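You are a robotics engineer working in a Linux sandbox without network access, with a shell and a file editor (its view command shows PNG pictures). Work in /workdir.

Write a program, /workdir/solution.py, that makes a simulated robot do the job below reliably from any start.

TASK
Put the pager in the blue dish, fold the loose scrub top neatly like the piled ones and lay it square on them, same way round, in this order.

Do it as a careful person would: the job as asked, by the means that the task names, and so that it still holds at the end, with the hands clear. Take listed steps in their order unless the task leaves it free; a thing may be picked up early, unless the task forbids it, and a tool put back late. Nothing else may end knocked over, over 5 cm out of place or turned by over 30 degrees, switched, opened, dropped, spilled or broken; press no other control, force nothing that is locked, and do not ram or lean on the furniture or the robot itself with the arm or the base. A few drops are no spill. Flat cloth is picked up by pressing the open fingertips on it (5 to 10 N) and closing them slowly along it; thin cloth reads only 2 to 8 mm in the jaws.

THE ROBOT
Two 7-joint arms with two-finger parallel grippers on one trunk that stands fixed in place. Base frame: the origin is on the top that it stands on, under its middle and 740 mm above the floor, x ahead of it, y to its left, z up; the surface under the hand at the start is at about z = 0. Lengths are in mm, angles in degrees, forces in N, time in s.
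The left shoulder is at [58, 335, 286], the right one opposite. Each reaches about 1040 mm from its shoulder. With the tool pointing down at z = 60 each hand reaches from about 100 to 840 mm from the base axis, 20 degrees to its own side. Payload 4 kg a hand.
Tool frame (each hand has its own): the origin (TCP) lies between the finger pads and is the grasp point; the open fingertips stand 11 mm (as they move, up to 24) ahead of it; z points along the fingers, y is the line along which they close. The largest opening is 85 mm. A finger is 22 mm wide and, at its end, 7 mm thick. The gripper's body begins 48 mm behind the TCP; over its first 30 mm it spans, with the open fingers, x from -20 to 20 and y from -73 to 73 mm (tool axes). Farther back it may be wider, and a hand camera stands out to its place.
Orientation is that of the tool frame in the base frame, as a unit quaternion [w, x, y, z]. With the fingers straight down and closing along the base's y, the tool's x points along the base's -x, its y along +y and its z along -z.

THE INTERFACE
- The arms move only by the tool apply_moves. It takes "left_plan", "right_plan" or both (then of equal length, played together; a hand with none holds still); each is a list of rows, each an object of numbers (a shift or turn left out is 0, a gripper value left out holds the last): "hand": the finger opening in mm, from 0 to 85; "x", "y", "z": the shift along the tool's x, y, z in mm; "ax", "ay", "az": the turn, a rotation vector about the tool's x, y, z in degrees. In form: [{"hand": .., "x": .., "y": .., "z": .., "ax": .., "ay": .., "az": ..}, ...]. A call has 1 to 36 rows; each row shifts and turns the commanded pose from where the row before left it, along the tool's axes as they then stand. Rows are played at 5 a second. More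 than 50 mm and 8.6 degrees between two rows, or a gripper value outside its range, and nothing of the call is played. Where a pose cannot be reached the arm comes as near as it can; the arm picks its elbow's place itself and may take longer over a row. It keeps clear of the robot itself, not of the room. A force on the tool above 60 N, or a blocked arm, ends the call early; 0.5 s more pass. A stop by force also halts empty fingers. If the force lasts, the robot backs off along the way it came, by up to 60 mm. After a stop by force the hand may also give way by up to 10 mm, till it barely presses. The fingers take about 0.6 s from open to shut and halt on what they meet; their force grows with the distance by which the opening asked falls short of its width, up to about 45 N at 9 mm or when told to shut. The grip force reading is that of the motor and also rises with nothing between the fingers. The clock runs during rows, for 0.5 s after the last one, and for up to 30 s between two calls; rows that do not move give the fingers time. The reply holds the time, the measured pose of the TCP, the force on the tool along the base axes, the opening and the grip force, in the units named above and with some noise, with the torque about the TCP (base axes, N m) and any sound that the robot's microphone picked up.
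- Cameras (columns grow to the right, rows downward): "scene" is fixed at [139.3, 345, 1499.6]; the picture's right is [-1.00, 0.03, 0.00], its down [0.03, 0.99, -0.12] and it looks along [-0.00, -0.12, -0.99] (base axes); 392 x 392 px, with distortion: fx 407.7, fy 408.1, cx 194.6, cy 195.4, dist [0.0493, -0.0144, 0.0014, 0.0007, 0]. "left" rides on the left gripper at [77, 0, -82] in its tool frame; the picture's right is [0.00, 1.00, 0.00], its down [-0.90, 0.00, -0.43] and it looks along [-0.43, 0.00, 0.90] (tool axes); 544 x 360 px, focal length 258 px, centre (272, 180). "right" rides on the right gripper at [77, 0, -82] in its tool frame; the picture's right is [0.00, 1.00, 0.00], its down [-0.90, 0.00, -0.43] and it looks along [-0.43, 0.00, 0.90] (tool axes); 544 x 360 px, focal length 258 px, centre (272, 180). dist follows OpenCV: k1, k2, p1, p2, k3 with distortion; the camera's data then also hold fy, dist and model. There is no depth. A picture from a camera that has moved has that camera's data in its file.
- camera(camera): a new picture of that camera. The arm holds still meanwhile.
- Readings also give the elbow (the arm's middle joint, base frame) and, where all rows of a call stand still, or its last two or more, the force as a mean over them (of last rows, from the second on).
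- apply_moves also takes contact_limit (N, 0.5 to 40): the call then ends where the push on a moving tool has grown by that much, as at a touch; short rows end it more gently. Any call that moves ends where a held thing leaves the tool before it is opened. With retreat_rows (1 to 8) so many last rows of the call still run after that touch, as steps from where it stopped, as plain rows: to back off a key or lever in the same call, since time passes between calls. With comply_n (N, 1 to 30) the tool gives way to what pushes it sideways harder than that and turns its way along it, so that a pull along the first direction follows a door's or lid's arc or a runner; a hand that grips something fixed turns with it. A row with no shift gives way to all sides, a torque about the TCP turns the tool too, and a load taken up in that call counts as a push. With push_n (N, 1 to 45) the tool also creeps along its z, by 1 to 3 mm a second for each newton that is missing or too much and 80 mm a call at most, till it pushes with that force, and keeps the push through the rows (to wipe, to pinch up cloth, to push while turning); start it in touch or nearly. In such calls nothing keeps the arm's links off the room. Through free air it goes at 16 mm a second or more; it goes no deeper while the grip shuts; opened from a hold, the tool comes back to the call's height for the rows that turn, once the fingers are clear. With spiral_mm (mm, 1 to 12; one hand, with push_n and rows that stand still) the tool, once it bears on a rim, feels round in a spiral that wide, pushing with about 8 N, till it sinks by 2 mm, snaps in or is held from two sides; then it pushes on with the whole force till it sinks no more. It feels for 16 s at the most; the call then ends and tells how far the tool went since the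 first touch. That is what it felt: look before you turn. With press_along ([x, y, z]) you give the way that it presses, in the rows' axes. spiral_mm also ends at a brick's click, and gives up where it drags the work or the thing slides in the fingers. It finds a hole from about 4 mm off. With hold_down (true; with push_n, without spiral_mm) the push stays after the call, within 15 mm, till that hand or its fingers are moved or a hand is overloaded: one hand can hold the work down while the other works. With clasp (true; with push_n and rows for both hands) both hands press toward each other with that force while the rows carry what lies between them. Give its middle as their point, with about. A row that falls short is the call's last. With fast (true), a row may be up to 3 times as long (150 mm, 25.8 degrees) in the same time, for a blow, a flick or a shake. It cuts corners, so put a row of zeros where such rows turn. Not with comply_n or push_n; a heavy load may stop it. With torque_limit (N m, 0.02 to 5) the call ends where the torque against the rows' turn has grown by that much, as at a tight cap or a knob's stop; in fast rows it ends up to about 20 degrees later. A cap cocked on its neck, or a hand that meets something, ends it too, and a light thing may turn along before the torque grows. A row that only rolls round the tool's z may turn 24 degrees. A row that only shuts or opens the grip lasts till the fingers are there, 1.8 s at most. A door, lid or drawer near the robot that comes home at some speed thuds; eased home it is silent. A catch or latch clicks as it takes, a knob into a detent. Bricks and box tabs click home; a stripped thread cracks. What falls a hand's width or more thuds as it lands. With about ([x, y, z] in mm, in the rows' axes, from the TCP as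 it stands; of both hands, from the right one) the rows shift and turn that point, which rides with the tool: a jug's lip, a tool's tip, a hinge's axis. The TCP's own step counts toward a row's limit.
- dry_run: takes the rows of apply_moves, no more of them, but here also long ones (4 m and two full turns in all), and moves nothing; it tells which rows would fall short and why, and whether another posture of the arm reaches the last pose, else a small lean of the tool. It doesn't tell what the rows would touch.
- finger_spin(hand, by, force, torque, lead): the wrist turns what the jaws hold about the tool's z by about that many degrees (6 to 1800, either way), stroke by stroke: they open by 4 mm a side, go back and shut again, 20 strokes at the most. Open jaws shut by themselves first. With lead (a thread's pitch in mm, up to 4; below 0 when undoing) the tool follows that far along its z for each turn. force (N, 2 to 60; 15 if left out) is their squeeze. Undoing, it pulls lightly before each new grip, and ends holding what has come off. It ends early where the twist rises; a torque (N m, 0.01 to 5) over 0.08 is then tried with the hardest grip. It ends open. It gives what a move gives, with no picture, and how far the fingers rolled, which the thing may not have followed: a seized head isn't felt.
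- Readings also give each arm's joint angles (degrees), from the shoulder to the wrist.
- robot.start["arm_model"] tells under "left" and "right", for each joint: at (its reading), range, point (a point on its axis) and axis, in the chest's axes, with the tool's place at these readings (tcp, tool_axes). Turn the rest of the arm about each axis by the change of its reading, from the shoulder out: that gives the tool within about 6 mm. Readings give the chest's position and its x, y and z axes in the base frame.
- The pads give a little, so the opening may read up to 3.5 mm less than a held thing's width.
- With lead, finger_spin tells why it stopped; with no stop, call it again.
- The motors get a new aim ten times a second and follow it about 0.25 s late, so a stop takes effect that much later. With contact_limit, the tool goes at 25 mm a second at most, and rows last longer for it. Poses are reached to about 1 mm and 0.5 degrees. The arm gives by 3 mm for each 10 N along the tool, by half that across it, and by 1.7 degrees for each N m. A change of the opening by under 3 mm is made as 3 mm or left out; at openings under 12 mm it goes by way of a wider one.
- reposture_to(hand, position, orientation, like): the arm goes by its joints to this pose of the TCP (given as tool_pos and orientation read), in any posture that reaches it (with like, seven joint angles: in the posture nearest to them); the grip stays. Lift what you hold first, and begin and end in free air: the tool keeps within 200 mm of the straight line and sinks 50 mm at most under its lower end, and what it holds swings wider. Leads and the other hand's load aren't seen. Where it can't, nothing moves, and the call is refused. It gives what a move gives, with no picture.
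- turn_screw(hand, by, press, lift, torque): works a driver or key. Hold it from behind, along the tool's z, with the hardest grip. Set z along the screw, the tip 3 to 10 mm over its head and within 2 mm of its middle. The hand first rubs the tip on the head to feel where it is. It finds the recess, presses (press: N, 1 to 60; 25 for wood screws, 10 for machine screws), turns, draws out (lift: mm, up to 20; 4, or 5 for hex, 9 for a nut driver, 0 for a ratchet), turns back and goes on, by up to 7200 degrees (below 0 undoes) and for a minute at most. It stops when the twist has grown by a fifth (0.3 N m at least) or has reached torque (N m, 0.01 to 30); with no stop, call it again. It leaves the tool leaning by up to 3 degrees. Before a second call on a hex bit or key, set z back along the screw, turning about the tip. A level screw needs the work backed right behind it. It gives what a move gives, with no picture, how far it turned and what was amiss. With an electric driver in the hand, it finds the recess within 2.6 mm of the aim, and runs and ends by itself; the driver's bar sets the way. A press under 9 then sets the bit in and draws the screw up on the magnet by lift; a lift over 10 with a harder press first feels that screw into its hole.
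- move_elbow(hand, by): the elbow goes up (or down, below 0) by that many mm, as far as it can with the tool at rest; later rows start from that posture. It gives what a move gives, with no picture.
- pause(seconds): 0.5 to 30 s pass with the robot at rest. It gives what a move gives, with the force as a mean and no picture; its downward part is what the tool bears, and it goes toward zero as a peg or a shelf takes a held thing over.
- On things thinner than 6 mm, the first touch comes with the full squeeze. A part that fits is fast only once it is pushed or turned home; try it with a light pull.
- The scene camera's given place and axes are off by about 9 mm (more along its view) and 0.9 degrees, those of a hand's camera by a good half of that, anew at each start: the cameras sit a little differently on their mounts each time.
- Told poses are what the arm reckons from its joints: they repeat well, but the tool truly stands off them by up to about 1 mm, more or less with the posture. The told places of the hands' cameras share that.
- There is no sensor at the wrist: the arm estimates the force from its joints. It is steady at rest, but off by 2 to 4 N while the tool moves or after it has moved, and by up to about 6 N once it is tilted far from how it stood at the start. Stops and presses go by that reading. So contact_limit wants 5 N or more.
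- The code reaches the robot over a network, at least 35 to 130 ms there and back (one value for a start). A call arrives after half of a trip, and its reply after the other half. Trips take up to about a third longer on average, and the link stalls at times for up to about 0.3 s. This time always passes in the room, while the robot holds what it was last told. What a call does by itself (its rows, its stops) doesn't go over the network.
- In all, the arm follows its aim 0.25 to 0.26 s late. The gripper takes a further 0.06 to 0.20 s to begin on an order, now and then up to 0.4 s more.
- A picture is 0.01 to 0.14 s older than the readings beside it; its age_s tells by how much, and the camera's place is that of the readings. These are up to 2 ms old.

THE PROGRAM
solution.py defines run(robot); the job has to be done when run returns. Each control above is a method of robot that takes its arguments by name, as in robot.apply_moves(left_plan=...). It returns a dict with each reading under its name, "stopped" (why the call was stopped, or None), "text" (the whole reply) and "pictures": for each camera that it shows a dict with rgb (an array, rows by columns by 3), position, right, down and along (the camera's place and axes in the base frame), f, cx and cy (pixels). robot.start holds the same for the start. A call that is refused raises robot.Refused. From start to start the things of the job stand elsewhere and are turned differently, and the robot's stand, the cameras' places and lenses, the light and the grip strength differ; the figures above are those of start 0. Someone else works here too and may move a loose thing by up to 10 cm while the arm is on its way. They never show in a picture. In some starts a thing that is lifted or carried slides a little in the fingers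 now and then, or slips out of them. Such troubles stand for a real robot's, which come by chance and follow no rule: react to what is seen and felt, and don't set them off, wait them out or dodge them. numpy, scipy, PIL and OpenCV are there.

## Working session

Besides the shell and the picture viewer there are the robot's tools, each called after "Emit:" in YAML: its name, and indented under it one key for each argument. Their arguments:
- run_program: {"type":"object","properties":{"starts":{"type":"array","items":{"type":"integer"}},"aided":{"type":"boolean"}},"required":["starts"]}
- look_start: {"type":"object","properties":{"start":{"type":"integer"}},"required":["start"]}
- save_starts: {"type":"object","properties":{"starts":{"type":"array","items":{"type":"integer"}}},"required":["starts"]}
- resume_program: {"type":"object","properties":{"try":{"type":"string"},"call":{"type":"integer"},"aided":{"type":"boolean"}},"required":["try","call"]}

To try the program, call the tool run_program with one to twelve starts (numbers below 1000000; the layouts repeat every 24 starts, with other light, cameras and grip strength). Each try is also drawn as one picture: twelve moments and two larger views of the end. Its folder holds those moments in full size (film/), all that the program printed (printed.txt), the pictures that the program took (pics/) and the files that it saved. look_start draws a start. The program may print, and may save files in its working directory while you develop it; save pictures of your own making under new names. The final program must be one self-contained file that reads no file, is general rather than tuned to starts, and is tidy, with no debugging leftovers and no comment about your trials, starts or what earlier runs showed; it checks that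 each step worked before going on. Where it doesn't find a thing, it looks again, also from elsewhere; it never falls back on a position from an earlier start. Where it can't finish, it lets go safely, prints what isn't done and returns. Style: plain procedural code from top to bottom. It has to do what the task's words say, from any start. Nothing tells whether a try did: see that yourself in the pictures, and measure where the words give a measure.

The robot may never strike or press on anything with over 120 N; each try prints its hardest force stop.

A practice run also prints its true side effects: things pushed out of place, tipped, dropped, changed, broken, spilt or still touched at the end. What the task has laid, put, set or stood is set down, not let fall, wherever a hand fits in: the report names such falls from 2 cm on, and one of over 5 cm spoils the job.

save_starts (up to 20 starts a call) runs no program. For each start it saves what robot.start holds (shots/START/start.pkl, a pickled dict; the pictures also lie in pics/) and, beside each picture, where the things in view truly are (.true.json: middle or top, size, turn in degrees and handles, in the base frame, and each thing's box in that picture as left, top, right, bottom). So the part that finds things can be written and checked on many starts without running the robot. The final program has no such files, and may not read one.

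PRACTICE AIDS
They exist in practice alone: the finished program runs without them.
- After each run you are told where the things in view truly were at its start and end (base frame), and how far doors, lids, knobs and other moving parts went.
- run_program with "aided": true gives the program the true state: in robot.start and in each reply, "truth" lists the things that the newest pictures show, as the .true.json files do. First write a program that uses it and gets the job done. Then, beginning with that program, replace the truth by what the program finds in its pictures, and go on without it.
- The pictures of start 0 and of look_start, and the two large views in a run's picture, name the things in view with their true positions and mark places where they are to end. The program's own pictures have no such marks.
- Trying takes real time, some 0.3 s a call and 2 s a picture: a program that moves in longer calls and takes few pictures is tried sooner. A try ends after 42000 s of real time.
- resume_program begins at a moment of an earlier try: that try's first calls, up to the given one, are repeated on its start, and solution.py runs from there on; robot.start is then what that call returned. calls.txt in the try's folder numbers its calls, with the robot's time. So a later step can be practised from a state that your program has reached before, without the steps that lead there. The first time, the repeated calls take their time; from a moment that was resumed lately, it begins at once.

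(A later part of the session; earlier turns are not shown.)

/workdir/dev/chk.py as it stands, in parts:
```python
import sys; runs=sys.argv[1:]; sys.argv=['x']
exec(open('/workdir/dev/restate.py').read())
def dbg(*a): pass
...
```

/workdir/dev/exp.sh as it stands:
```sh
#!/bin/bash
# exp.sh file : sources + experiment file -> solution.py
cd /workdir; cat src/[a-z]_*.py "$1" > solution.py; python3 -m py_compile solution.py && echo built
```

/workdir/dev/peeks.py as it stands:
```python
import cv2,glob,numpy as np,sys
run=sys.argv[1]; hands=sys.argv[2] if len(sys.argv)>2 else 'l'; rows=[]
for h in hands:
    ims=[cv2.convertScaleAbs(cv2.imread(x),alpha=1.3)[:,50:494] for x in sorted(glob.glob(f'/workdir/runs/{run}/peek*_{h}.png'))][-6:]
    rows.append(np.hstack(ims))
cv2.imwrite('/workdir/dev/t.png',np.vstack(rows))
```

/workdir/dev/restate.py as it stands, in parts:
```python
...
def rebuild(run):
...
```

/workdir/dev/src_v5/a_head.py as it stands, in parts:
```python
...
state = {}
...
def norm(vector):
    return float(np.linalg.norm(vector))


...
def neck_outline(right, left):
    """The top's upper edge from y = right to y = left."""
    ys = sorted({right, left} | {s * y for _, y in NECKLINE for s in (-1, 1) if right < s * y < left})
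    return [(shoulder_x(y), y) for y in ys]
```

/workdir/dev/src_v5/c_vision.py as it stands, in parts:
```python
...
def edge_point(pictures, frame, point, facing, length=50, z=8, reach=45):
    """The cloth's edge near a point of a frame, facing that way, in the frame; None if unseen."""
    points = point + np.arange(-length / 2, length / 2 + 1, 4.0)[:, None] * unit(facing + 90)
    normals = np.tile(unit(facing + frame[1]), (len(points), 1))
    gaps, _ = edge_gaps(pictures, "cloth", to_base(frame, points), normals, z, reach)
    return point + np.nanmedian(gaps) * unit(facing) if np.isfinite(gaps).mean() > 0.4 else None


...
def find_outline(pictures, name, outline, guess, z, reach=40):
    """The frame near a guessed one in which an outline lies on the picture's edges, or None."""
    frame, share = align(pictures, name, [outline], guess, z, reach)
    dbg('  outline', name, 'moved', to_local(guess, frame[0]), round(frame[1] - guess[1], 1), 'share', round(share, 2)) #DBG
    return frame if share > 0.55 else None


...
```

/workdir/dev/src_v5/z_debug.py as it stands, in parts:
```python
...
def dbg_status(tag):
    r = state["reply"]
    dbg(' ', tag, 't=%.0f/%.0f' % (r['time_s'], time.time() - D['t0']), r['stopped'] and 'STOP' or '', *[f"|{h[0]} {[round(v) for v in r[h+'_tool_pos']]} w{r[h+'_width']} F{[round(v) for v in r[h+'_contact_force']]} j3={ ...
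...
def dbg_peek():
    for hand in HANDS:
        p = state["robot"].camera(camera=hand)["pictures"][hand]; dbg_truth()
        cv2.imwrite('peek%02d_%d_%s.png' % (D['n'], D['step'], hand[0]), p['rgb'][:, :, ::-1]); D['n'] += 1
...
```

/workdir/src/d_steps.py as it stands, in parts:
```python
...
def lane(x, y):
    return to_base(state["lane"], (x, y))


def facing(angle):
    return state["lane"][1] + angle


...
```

```bash
cd /workdir; python3 dev/fin.py 081_start314:398,-302,90 081_start315:774,-484,141 081_start316:358,-318,99; cat runs/081_start317/calls.txt | sed -n 28,70p | tr '\n' ';'; ls runs/081_start317/pics | grep png | tr '\n' ' '
```

```text
081_start314 seen-true [ 4.6 -2.7] 0.6
   pile x -178..177 y -139..141 | fold -177 left 135/141 right -139/-138 | L 355 W 280
   end  x -182..172 y -136..155 | fold -172 left 155/146 right -136/-134 | L 354 W 291
081_start315 seen-true [ 2.9 -8.1] 0.0
   pile x -179..176 y -141..146 | fold -177 left 141/145 right -141/-140 | L 355 W 287
   end  x -182..181 y -146..172 | fold -179 left 165/155 right -143/-142 | L 363 W 319
081_start316 seen-true [ 3.7 -1.7] 0.6
   pile x -178..177 y -140..141 | fold -177 left 135/141 right -139/-138 | L 356 W 281
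   end  x -191..185 y -142..161 | fold -188 left 160/158 right -136/-141 | L 376 W 303
28 54.7 s apply_moves;29 60.3 s apply_moves;30 60.3 s camera;31 62.2 s apply_moves;32 69.6 s apply_moves;33 72.3 s apply_moves;34 74.9 s apply_moves;35 74.9 s camera;36 76.8 s apply_moves;37 84.2 s apply_moves;38 85.6 s apply_moves;39 88.8 s apply_moves;40 90.0 s apply_moves;41 92.3 s apply_moves;42 94.2 s apply_moves;43 96.8 s apply_moves;44 96.9 s camera;45 100.3 s apply_moves;46 101.1 s apply_moves;47 101.9 s apply_moves;48 103.9 s apply_moves;49 105.6 s apply_moves;50 105.7 s camera;51 107.5 s apply_moves;52 115.7 s apply_moves;53 123.9 s apply_moves;54 127.9 s apply_moves;55 129.1 s apply_moves;56 130.4 s apply_moves;57 132.1 s apply_moves;58 134.7 s apply_moves;59 139.1 s reposture_to;60 139.2 s camera;61 140.9 s apply_moves;62 141.0 s camera;63 143.4 s apply_moves;64 143.5 s camera;000_left.png 000_right.png 000_scene.png 003_left.png 004_right.png 007_left.png 008_right.png 012_left.png 020_left.png 027_left.png 030_left.png 032_right.png 040_left.png 047_right.png 059_left.png 066_right.png 079_left.png 082_left.png 084_left.png 
```

View /workdir/dev/t.png

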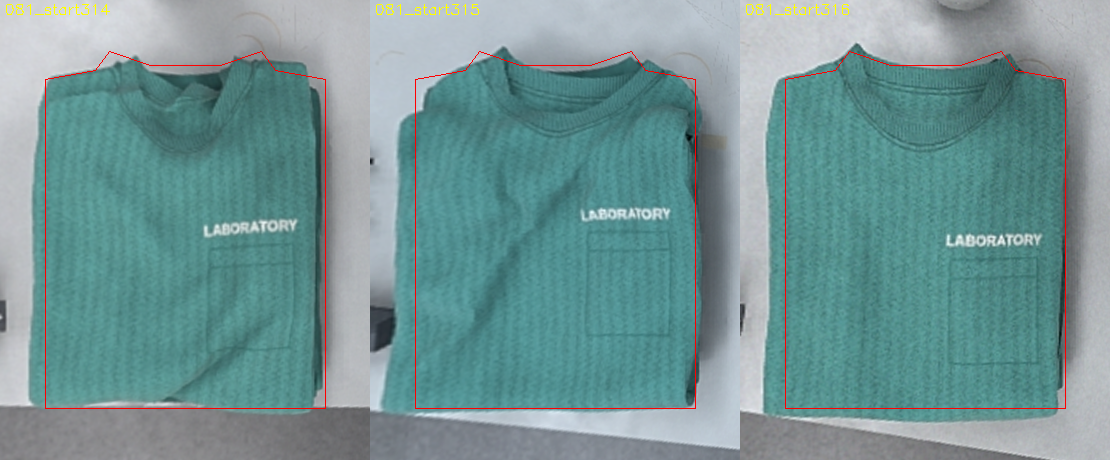

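View /workdir/runs/081_start317/film.png

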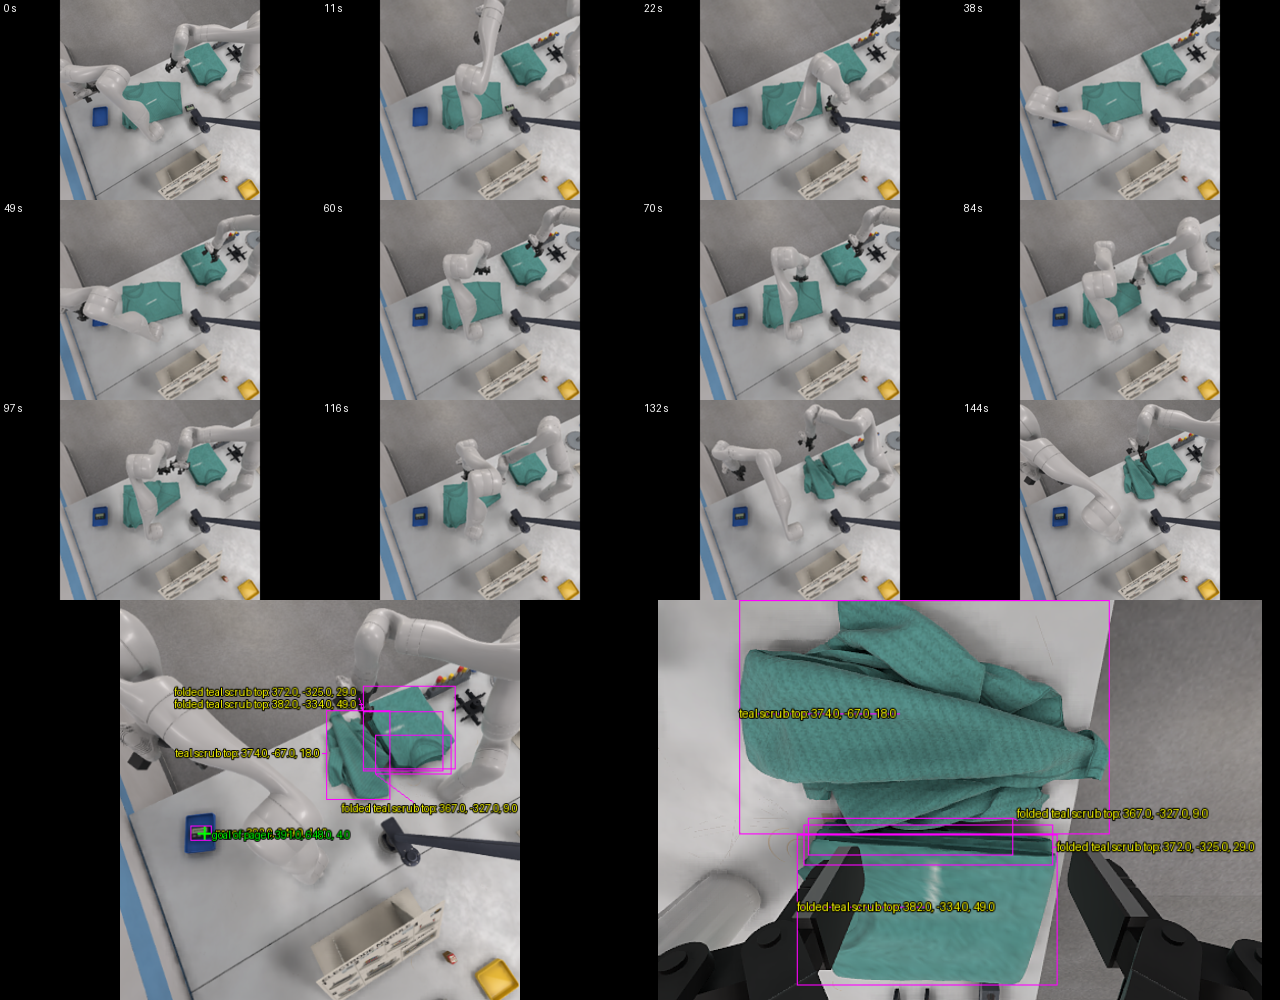

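```bash
cd /workdir; python3 - <<'EOF'
import cv2,numpy as np
d='/workdir/runs/081_start317/'
a=np.hstack([cv2.imread(d+'pics/'+n+'.png') for n in ('040_left','047_right')])
b=np.hstack([cv2.imread(d+'pics/'+n+'.png') for n in ('059_left','066_right')])
c=[cv2.imread(d+'film/'+n) for n in sorted(__import__('os').listdir(d+'film'))[7:10]]
print(c[0].shape)
c=np.hstack([cv2.resize(x,(544,int(544*x.shape[0]/x.shape[1]))) for x in c[::2]])
cv2.imwrite('/workdir/dev/t.png',np.vstack([a,b,c]))
EOF
cat > dev/x_317.py <<'EOF'
def run(robot):
    state.update({"robot": robot, "reply": robot.start}); D['step'] = 3
    dbg(robot.start.get('text'))
    state["reply"] = robot.pause(seconds=0.5); dbg_status('now'); dbg_peek()
EOF
dev/exp.sh dev/x_317.py
```

```text
(400, 640, 3)
built
```

View /workdir/dev/t.png

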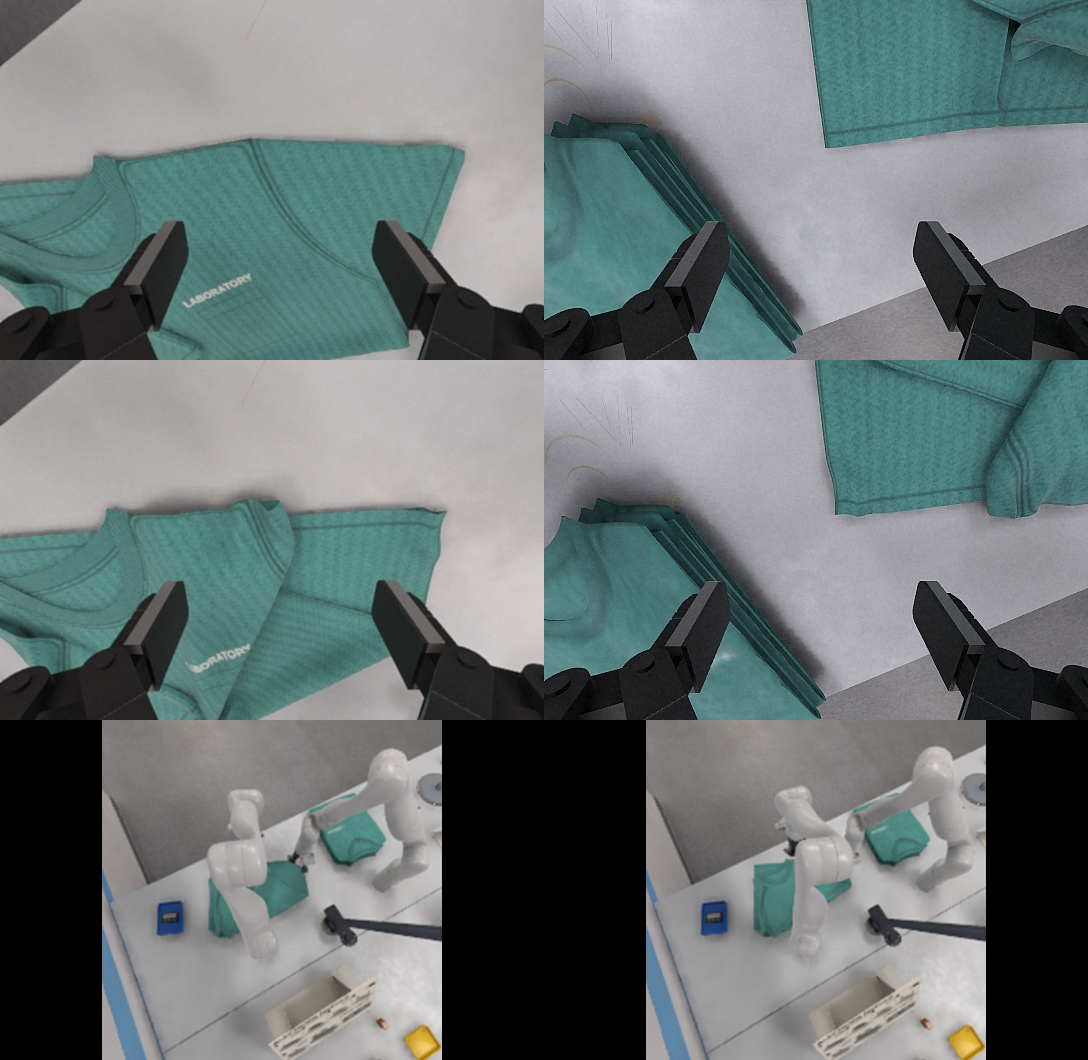

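Emit:
resume_program:
  try: "081_start317"
  call: 38
  aided: true

```text
start 317: the program ran to its end; ended at 87 s after 3 calls; force stops 0; side effects: st top is still touched; picture: runs/082_start317/film.png
truly, at the start (base frame, mm): pager middle [109.0, -15.0, 10.0], turned 80.0 degrees; dish top [390.0, 648.0, 4.0], turned 68.0 degrees; teal scrub top middle [298.0, 258.0, 7.0], its own corners (two of the hem, then the upper outer ends) [[549.0, 391.0, 2.0], [341.0, -59.0, 2.0], [358.0, -48.0, 5.0], [250.0, 320.0, 9.0]], the middle of its top edge [484.0, 315.0, 6.0], 49% lying open; blue dish middle [390.0, 648.0, 13.0], turned 68.0 degrees; folded teal scrub top middle [382.0, -334.0, 49.0], turned 86.0 degrees; folded teal scrub top middle [372.0, -325.0, 29.0], turned 87.0 degrees; folded teal scrub top middle [367.0, -327.0, 9.0], turned 84.0 degrees
truly, at the end (base frame, mm): pager middle [392.0, 649.0, 14.0], turned -112.0 degrees; dish top [391.0, 648.0, 4.0], turned 68.0 degrees; teal scrub top middle [327.0, 285.0, 38.0], its own corners (two of the hem, then the upper outer ends) [[554.0, 378.0, 2.0], [350.0, -55.0, 5.0], [463.0, 225.0, 115.0], [255.0, 318.0, 29.0]], the middle of its top edge [487.0, 314.0, 36.0], 40% lying open; folded teal scrub top middle [372.0, -325.0, 29.0], turned 87.0 degrees; folded teal scrub top middle [382.0, -334.0, 49.0], turned 86.0 degrees; folded teal scrub top middle [367.0, -327.0, 9.0], turned 84.0 degrees
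```

```bash
cd /workdir; cat runs/082_start317/log.txt; python3 dev/peeks.py 082_start317 lr
```

```text
time_s: 85.6
left_tool_pos: [431.0, 240.5, 265.9]
left_orientation: [-0.001, 0.965, 0.262, -0.001]
left_contact_force: [-0.2, -0.7, 0.3]
left_torque: [-0.03, -0.19, 0.12]
left_width: 3.6
left_grip_force: 25.8
left_joint angles: [5.8, 13.1, -9.4, 99.7, 2.4, 67.6, -46.3]
left_elbow: [154.0, 326.0, 696.0]
right_tool_pos: [369.2, -27.5, 120.1]
right_orientation: [-0.003, 0.295, 0.955, -0.002]
right_contact_force: [-0.4, 0.2, -0.9]
right_torque: [-0.07, -0.11, -0.18]
right_width: 0.0
right_grip_force: 14.3
right_joint angles: [41.3, 30.1, -3.8, 104.5, 2.4, 45.8, 99.3]
right_elbow: [221.9, -195.0, 650.0]
left joints allow a turn about the tool's z of: [290.0, -140.0]
right joints allow a turn about the tool's z of: [340.0, -130.0]
chest position: [-0.2, 0.0, 285.8]
chest axes: [[1.0, 0.0, 0.0], [0.0, 1.0, 0.0], [0.0, 0.0, 1.0]]
stopped in row 4 (right hand): the held thing left the tool; the commanded pose is now the measured one
  now t=87/309  |l [431, 240, 266] w3.6 F[0, -1, 0] j3=-10 |r [369, -28, 120] w0.0 F[0, 0, -1] j3=-4
```

View /workdir/dev/t.png

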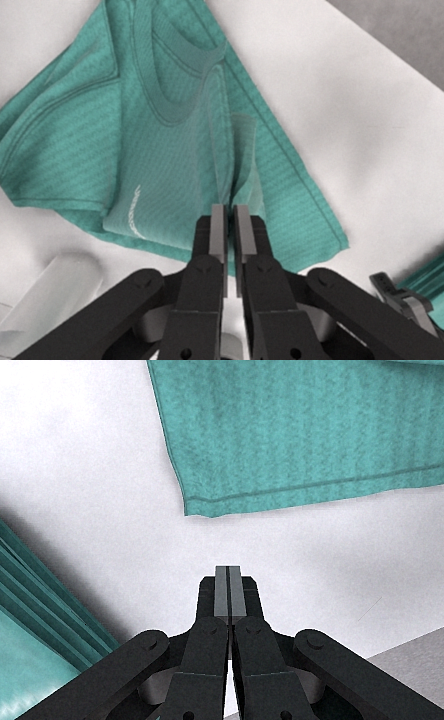

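```bash
cd /workdir; cat > dev/widths.py <<'EOF'
import sys; runs=sys.argv[1:]; sys.argv=['x']
exec(open('/workdir/dev/restate.py').read())
def dbg(*a): pass
for run in runs:
    P=rebuild(run); os.chdir('/tmp')
    pairs=[(a[2],b[2]) for a,b in zip(P,P[1:]) if a[1]=='left' and b[1]=='right' and abs(a[3][0][2]-280)<12 and abs(b[3][0][2]-280)<12 and norm(a[3][0]-b[3][0])>420]
    pics=list(pairs[-1]); neck=find_outline(pics[:1],"cloth",neck_outline(-110,110),(lane(135,666),facing(90)),4); b=(neck[0],facing(90))
    out=[]
    for x in (-45,-150,-250,-350,-450,-550,-630):
        e=[edge_point(pics,b,(x,s*141),s*90,30,8,35) for s in (1,-1)]
        out.append('/'.join('  ?' if q is None else '%3.0f'%abs(q[1]) for q in e)+('=%3.0f'%(e[0][1]-e[1][1]) if all(q is not None for q in e) else '=  ?'))
    print(run,state['side'],'%.1f'%(neck[1]-b[1]),' '.join(out))
EOF
python3 dev/widths.py 068_start300 068_start301 069_start302 070_start305 070_start306 070_start308 070_start309 075_start310 075_start311 075_start312 081_start314 081_start316 069_start303 070_start304 070_start307 081_start315; python3 dev/fin.py 068_start300:394,-320,90 068_start301:367,-321,87 069_start302:337,-324,92 069_start303:725,-491,149 070_start307:751,-487,151
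```

```text
068_start300 1 1.4 144/144=289 136/144=280 136/  ?=  ? 134/140=274 136/136=273 134/134=268 138/121=258
068_start301 1 -1.1 148/148=296 142/150=293   ?/  ?=  ? 144/146=290 144/140=284 142/134=276 146/124=270
069_start302 1 0.1 146/144=290 140/142=282   ?/138=  ? 140/136=277 142/131=272 144/126=270 150/116=266
070_start305 1 1.6 143/150=292 138/150=288   ?/150=  ? 134/148=282 136/144=281 140/134=274 146/128=274
070_start306 1 1.3 152/143=294 144/146=289   ?/146=  ?   ?/148=  ?   ?/146=  ? 142/140=282 143/132=275
070_start308 1 1.9 148/146=294 142/146=289   ?/144=  ? 138/142=281 138/139=278 140/139=280 148/134=282
070_start309 1 2.4 150/140=289 144/140=285   ?/140=  ?   ?/142=  ?   ?/141=  ? 144/138=282 144/130=274
075_start310 1 -2.3 152/146=297 144/144=288   ?/142=  ?   ?/144=  ?   ?/142=  ? 144/134=279 143/124=267
075_start311 1 2.2 144/148=293 138/148=287   ?/147=  ?   ?/148=  ? 140/146=285 136/142=279 138/134=272
075_start312 1 3.5 152/140=292 147/140=286   ?/138=  ?   ?/134=  ?   ?/128=  ? 154/119=273 156/111=268
081_start314 1 4.1 142/148=291 138/148=286   ?/  ?=  ?   ?/146=  ? 138/142=280 144/131=276 148/122=270
081_start316 1 0.1 144/154=298 138/154=292   ?/  ?=  ?   ?/148=  ?   ?/142=  ? 144/138=282 148/130=278
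069_start303 -1 -4.0 156/144=301 156/138=295 152/134=285   ?/128=  ? 162/121=284 172/113=286   ?/106=  ?
070_start304 -1 5.9 141/146=288 126/152=278 120/162=282 116/170=286 114/172=287 114/172=286 119/169=288
070_start307 -1 2.7 144/156=300 135/156=292 136/148=284   ?/148=  ? 136/143=280 138/135=274 142/120=262
081_start315 -1 -0.7 144/154=298 144/152=295 144/147=291   ?/144=  ? 148/136=285 152/126=277 156/112=268
068_start300 seen-true [ 2.5 -2.1] -0.1
   pile x -178..176 y -140..140 | fold -177 left 137/140 right -137/-140 | L 354 W 280
   end  x -189..173 y -141..146 | fold -187 left 142/145 right -140/-141 | L 362 W 287
068_start301 seen-true [ 4.2 -2.9] 0.9
   pile x -178..177 y -140..142 | fold -176 left 134/141 right -140/-138 | L 355 W 282
   end  x -187..175 y -155..154 | fold -186 left 144/153 right -151/-139 | L 363 W 309
069_start302 seen-true [ 2.2 -1.3] 0.4
   pile x -178..176 y -140..141 | fold -177 left 135/140 right -139/-138 | L 354 W 280
   end  x -170..190 y -147..151 | fold -169 left 149/145 right -139/-137 | L 361 W 298
069_start303 seen-true [  4.7 -12.7] 0.2
   pile x -178..176 y -141..143 | fold -177 left 138/142 right -139/-139 | L 354 W 283
   end  x -193..172 y -145..167 | fold -191 left 166/150 right -140/-143 | L 365 W 312
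070_start307 seen-true [-2.2 -4.6] 0.5
   pile x -178..178 y -143..146 | fold -177 left 140/146 right -142/-140 | L 356 W 289
   end  x -193..171 y -150..158 | fold -190 left 154/144 right -149/-143 | L 364 W 308
```

```bash
cd /workdir; wc -l src/*.py
```

```text
   95 src/a_head.py
  255 src/b_motion.py
  328 src/c_vision.py
  594 src/d_steps.py
   64 src/z_debug.py
 1336 total
```

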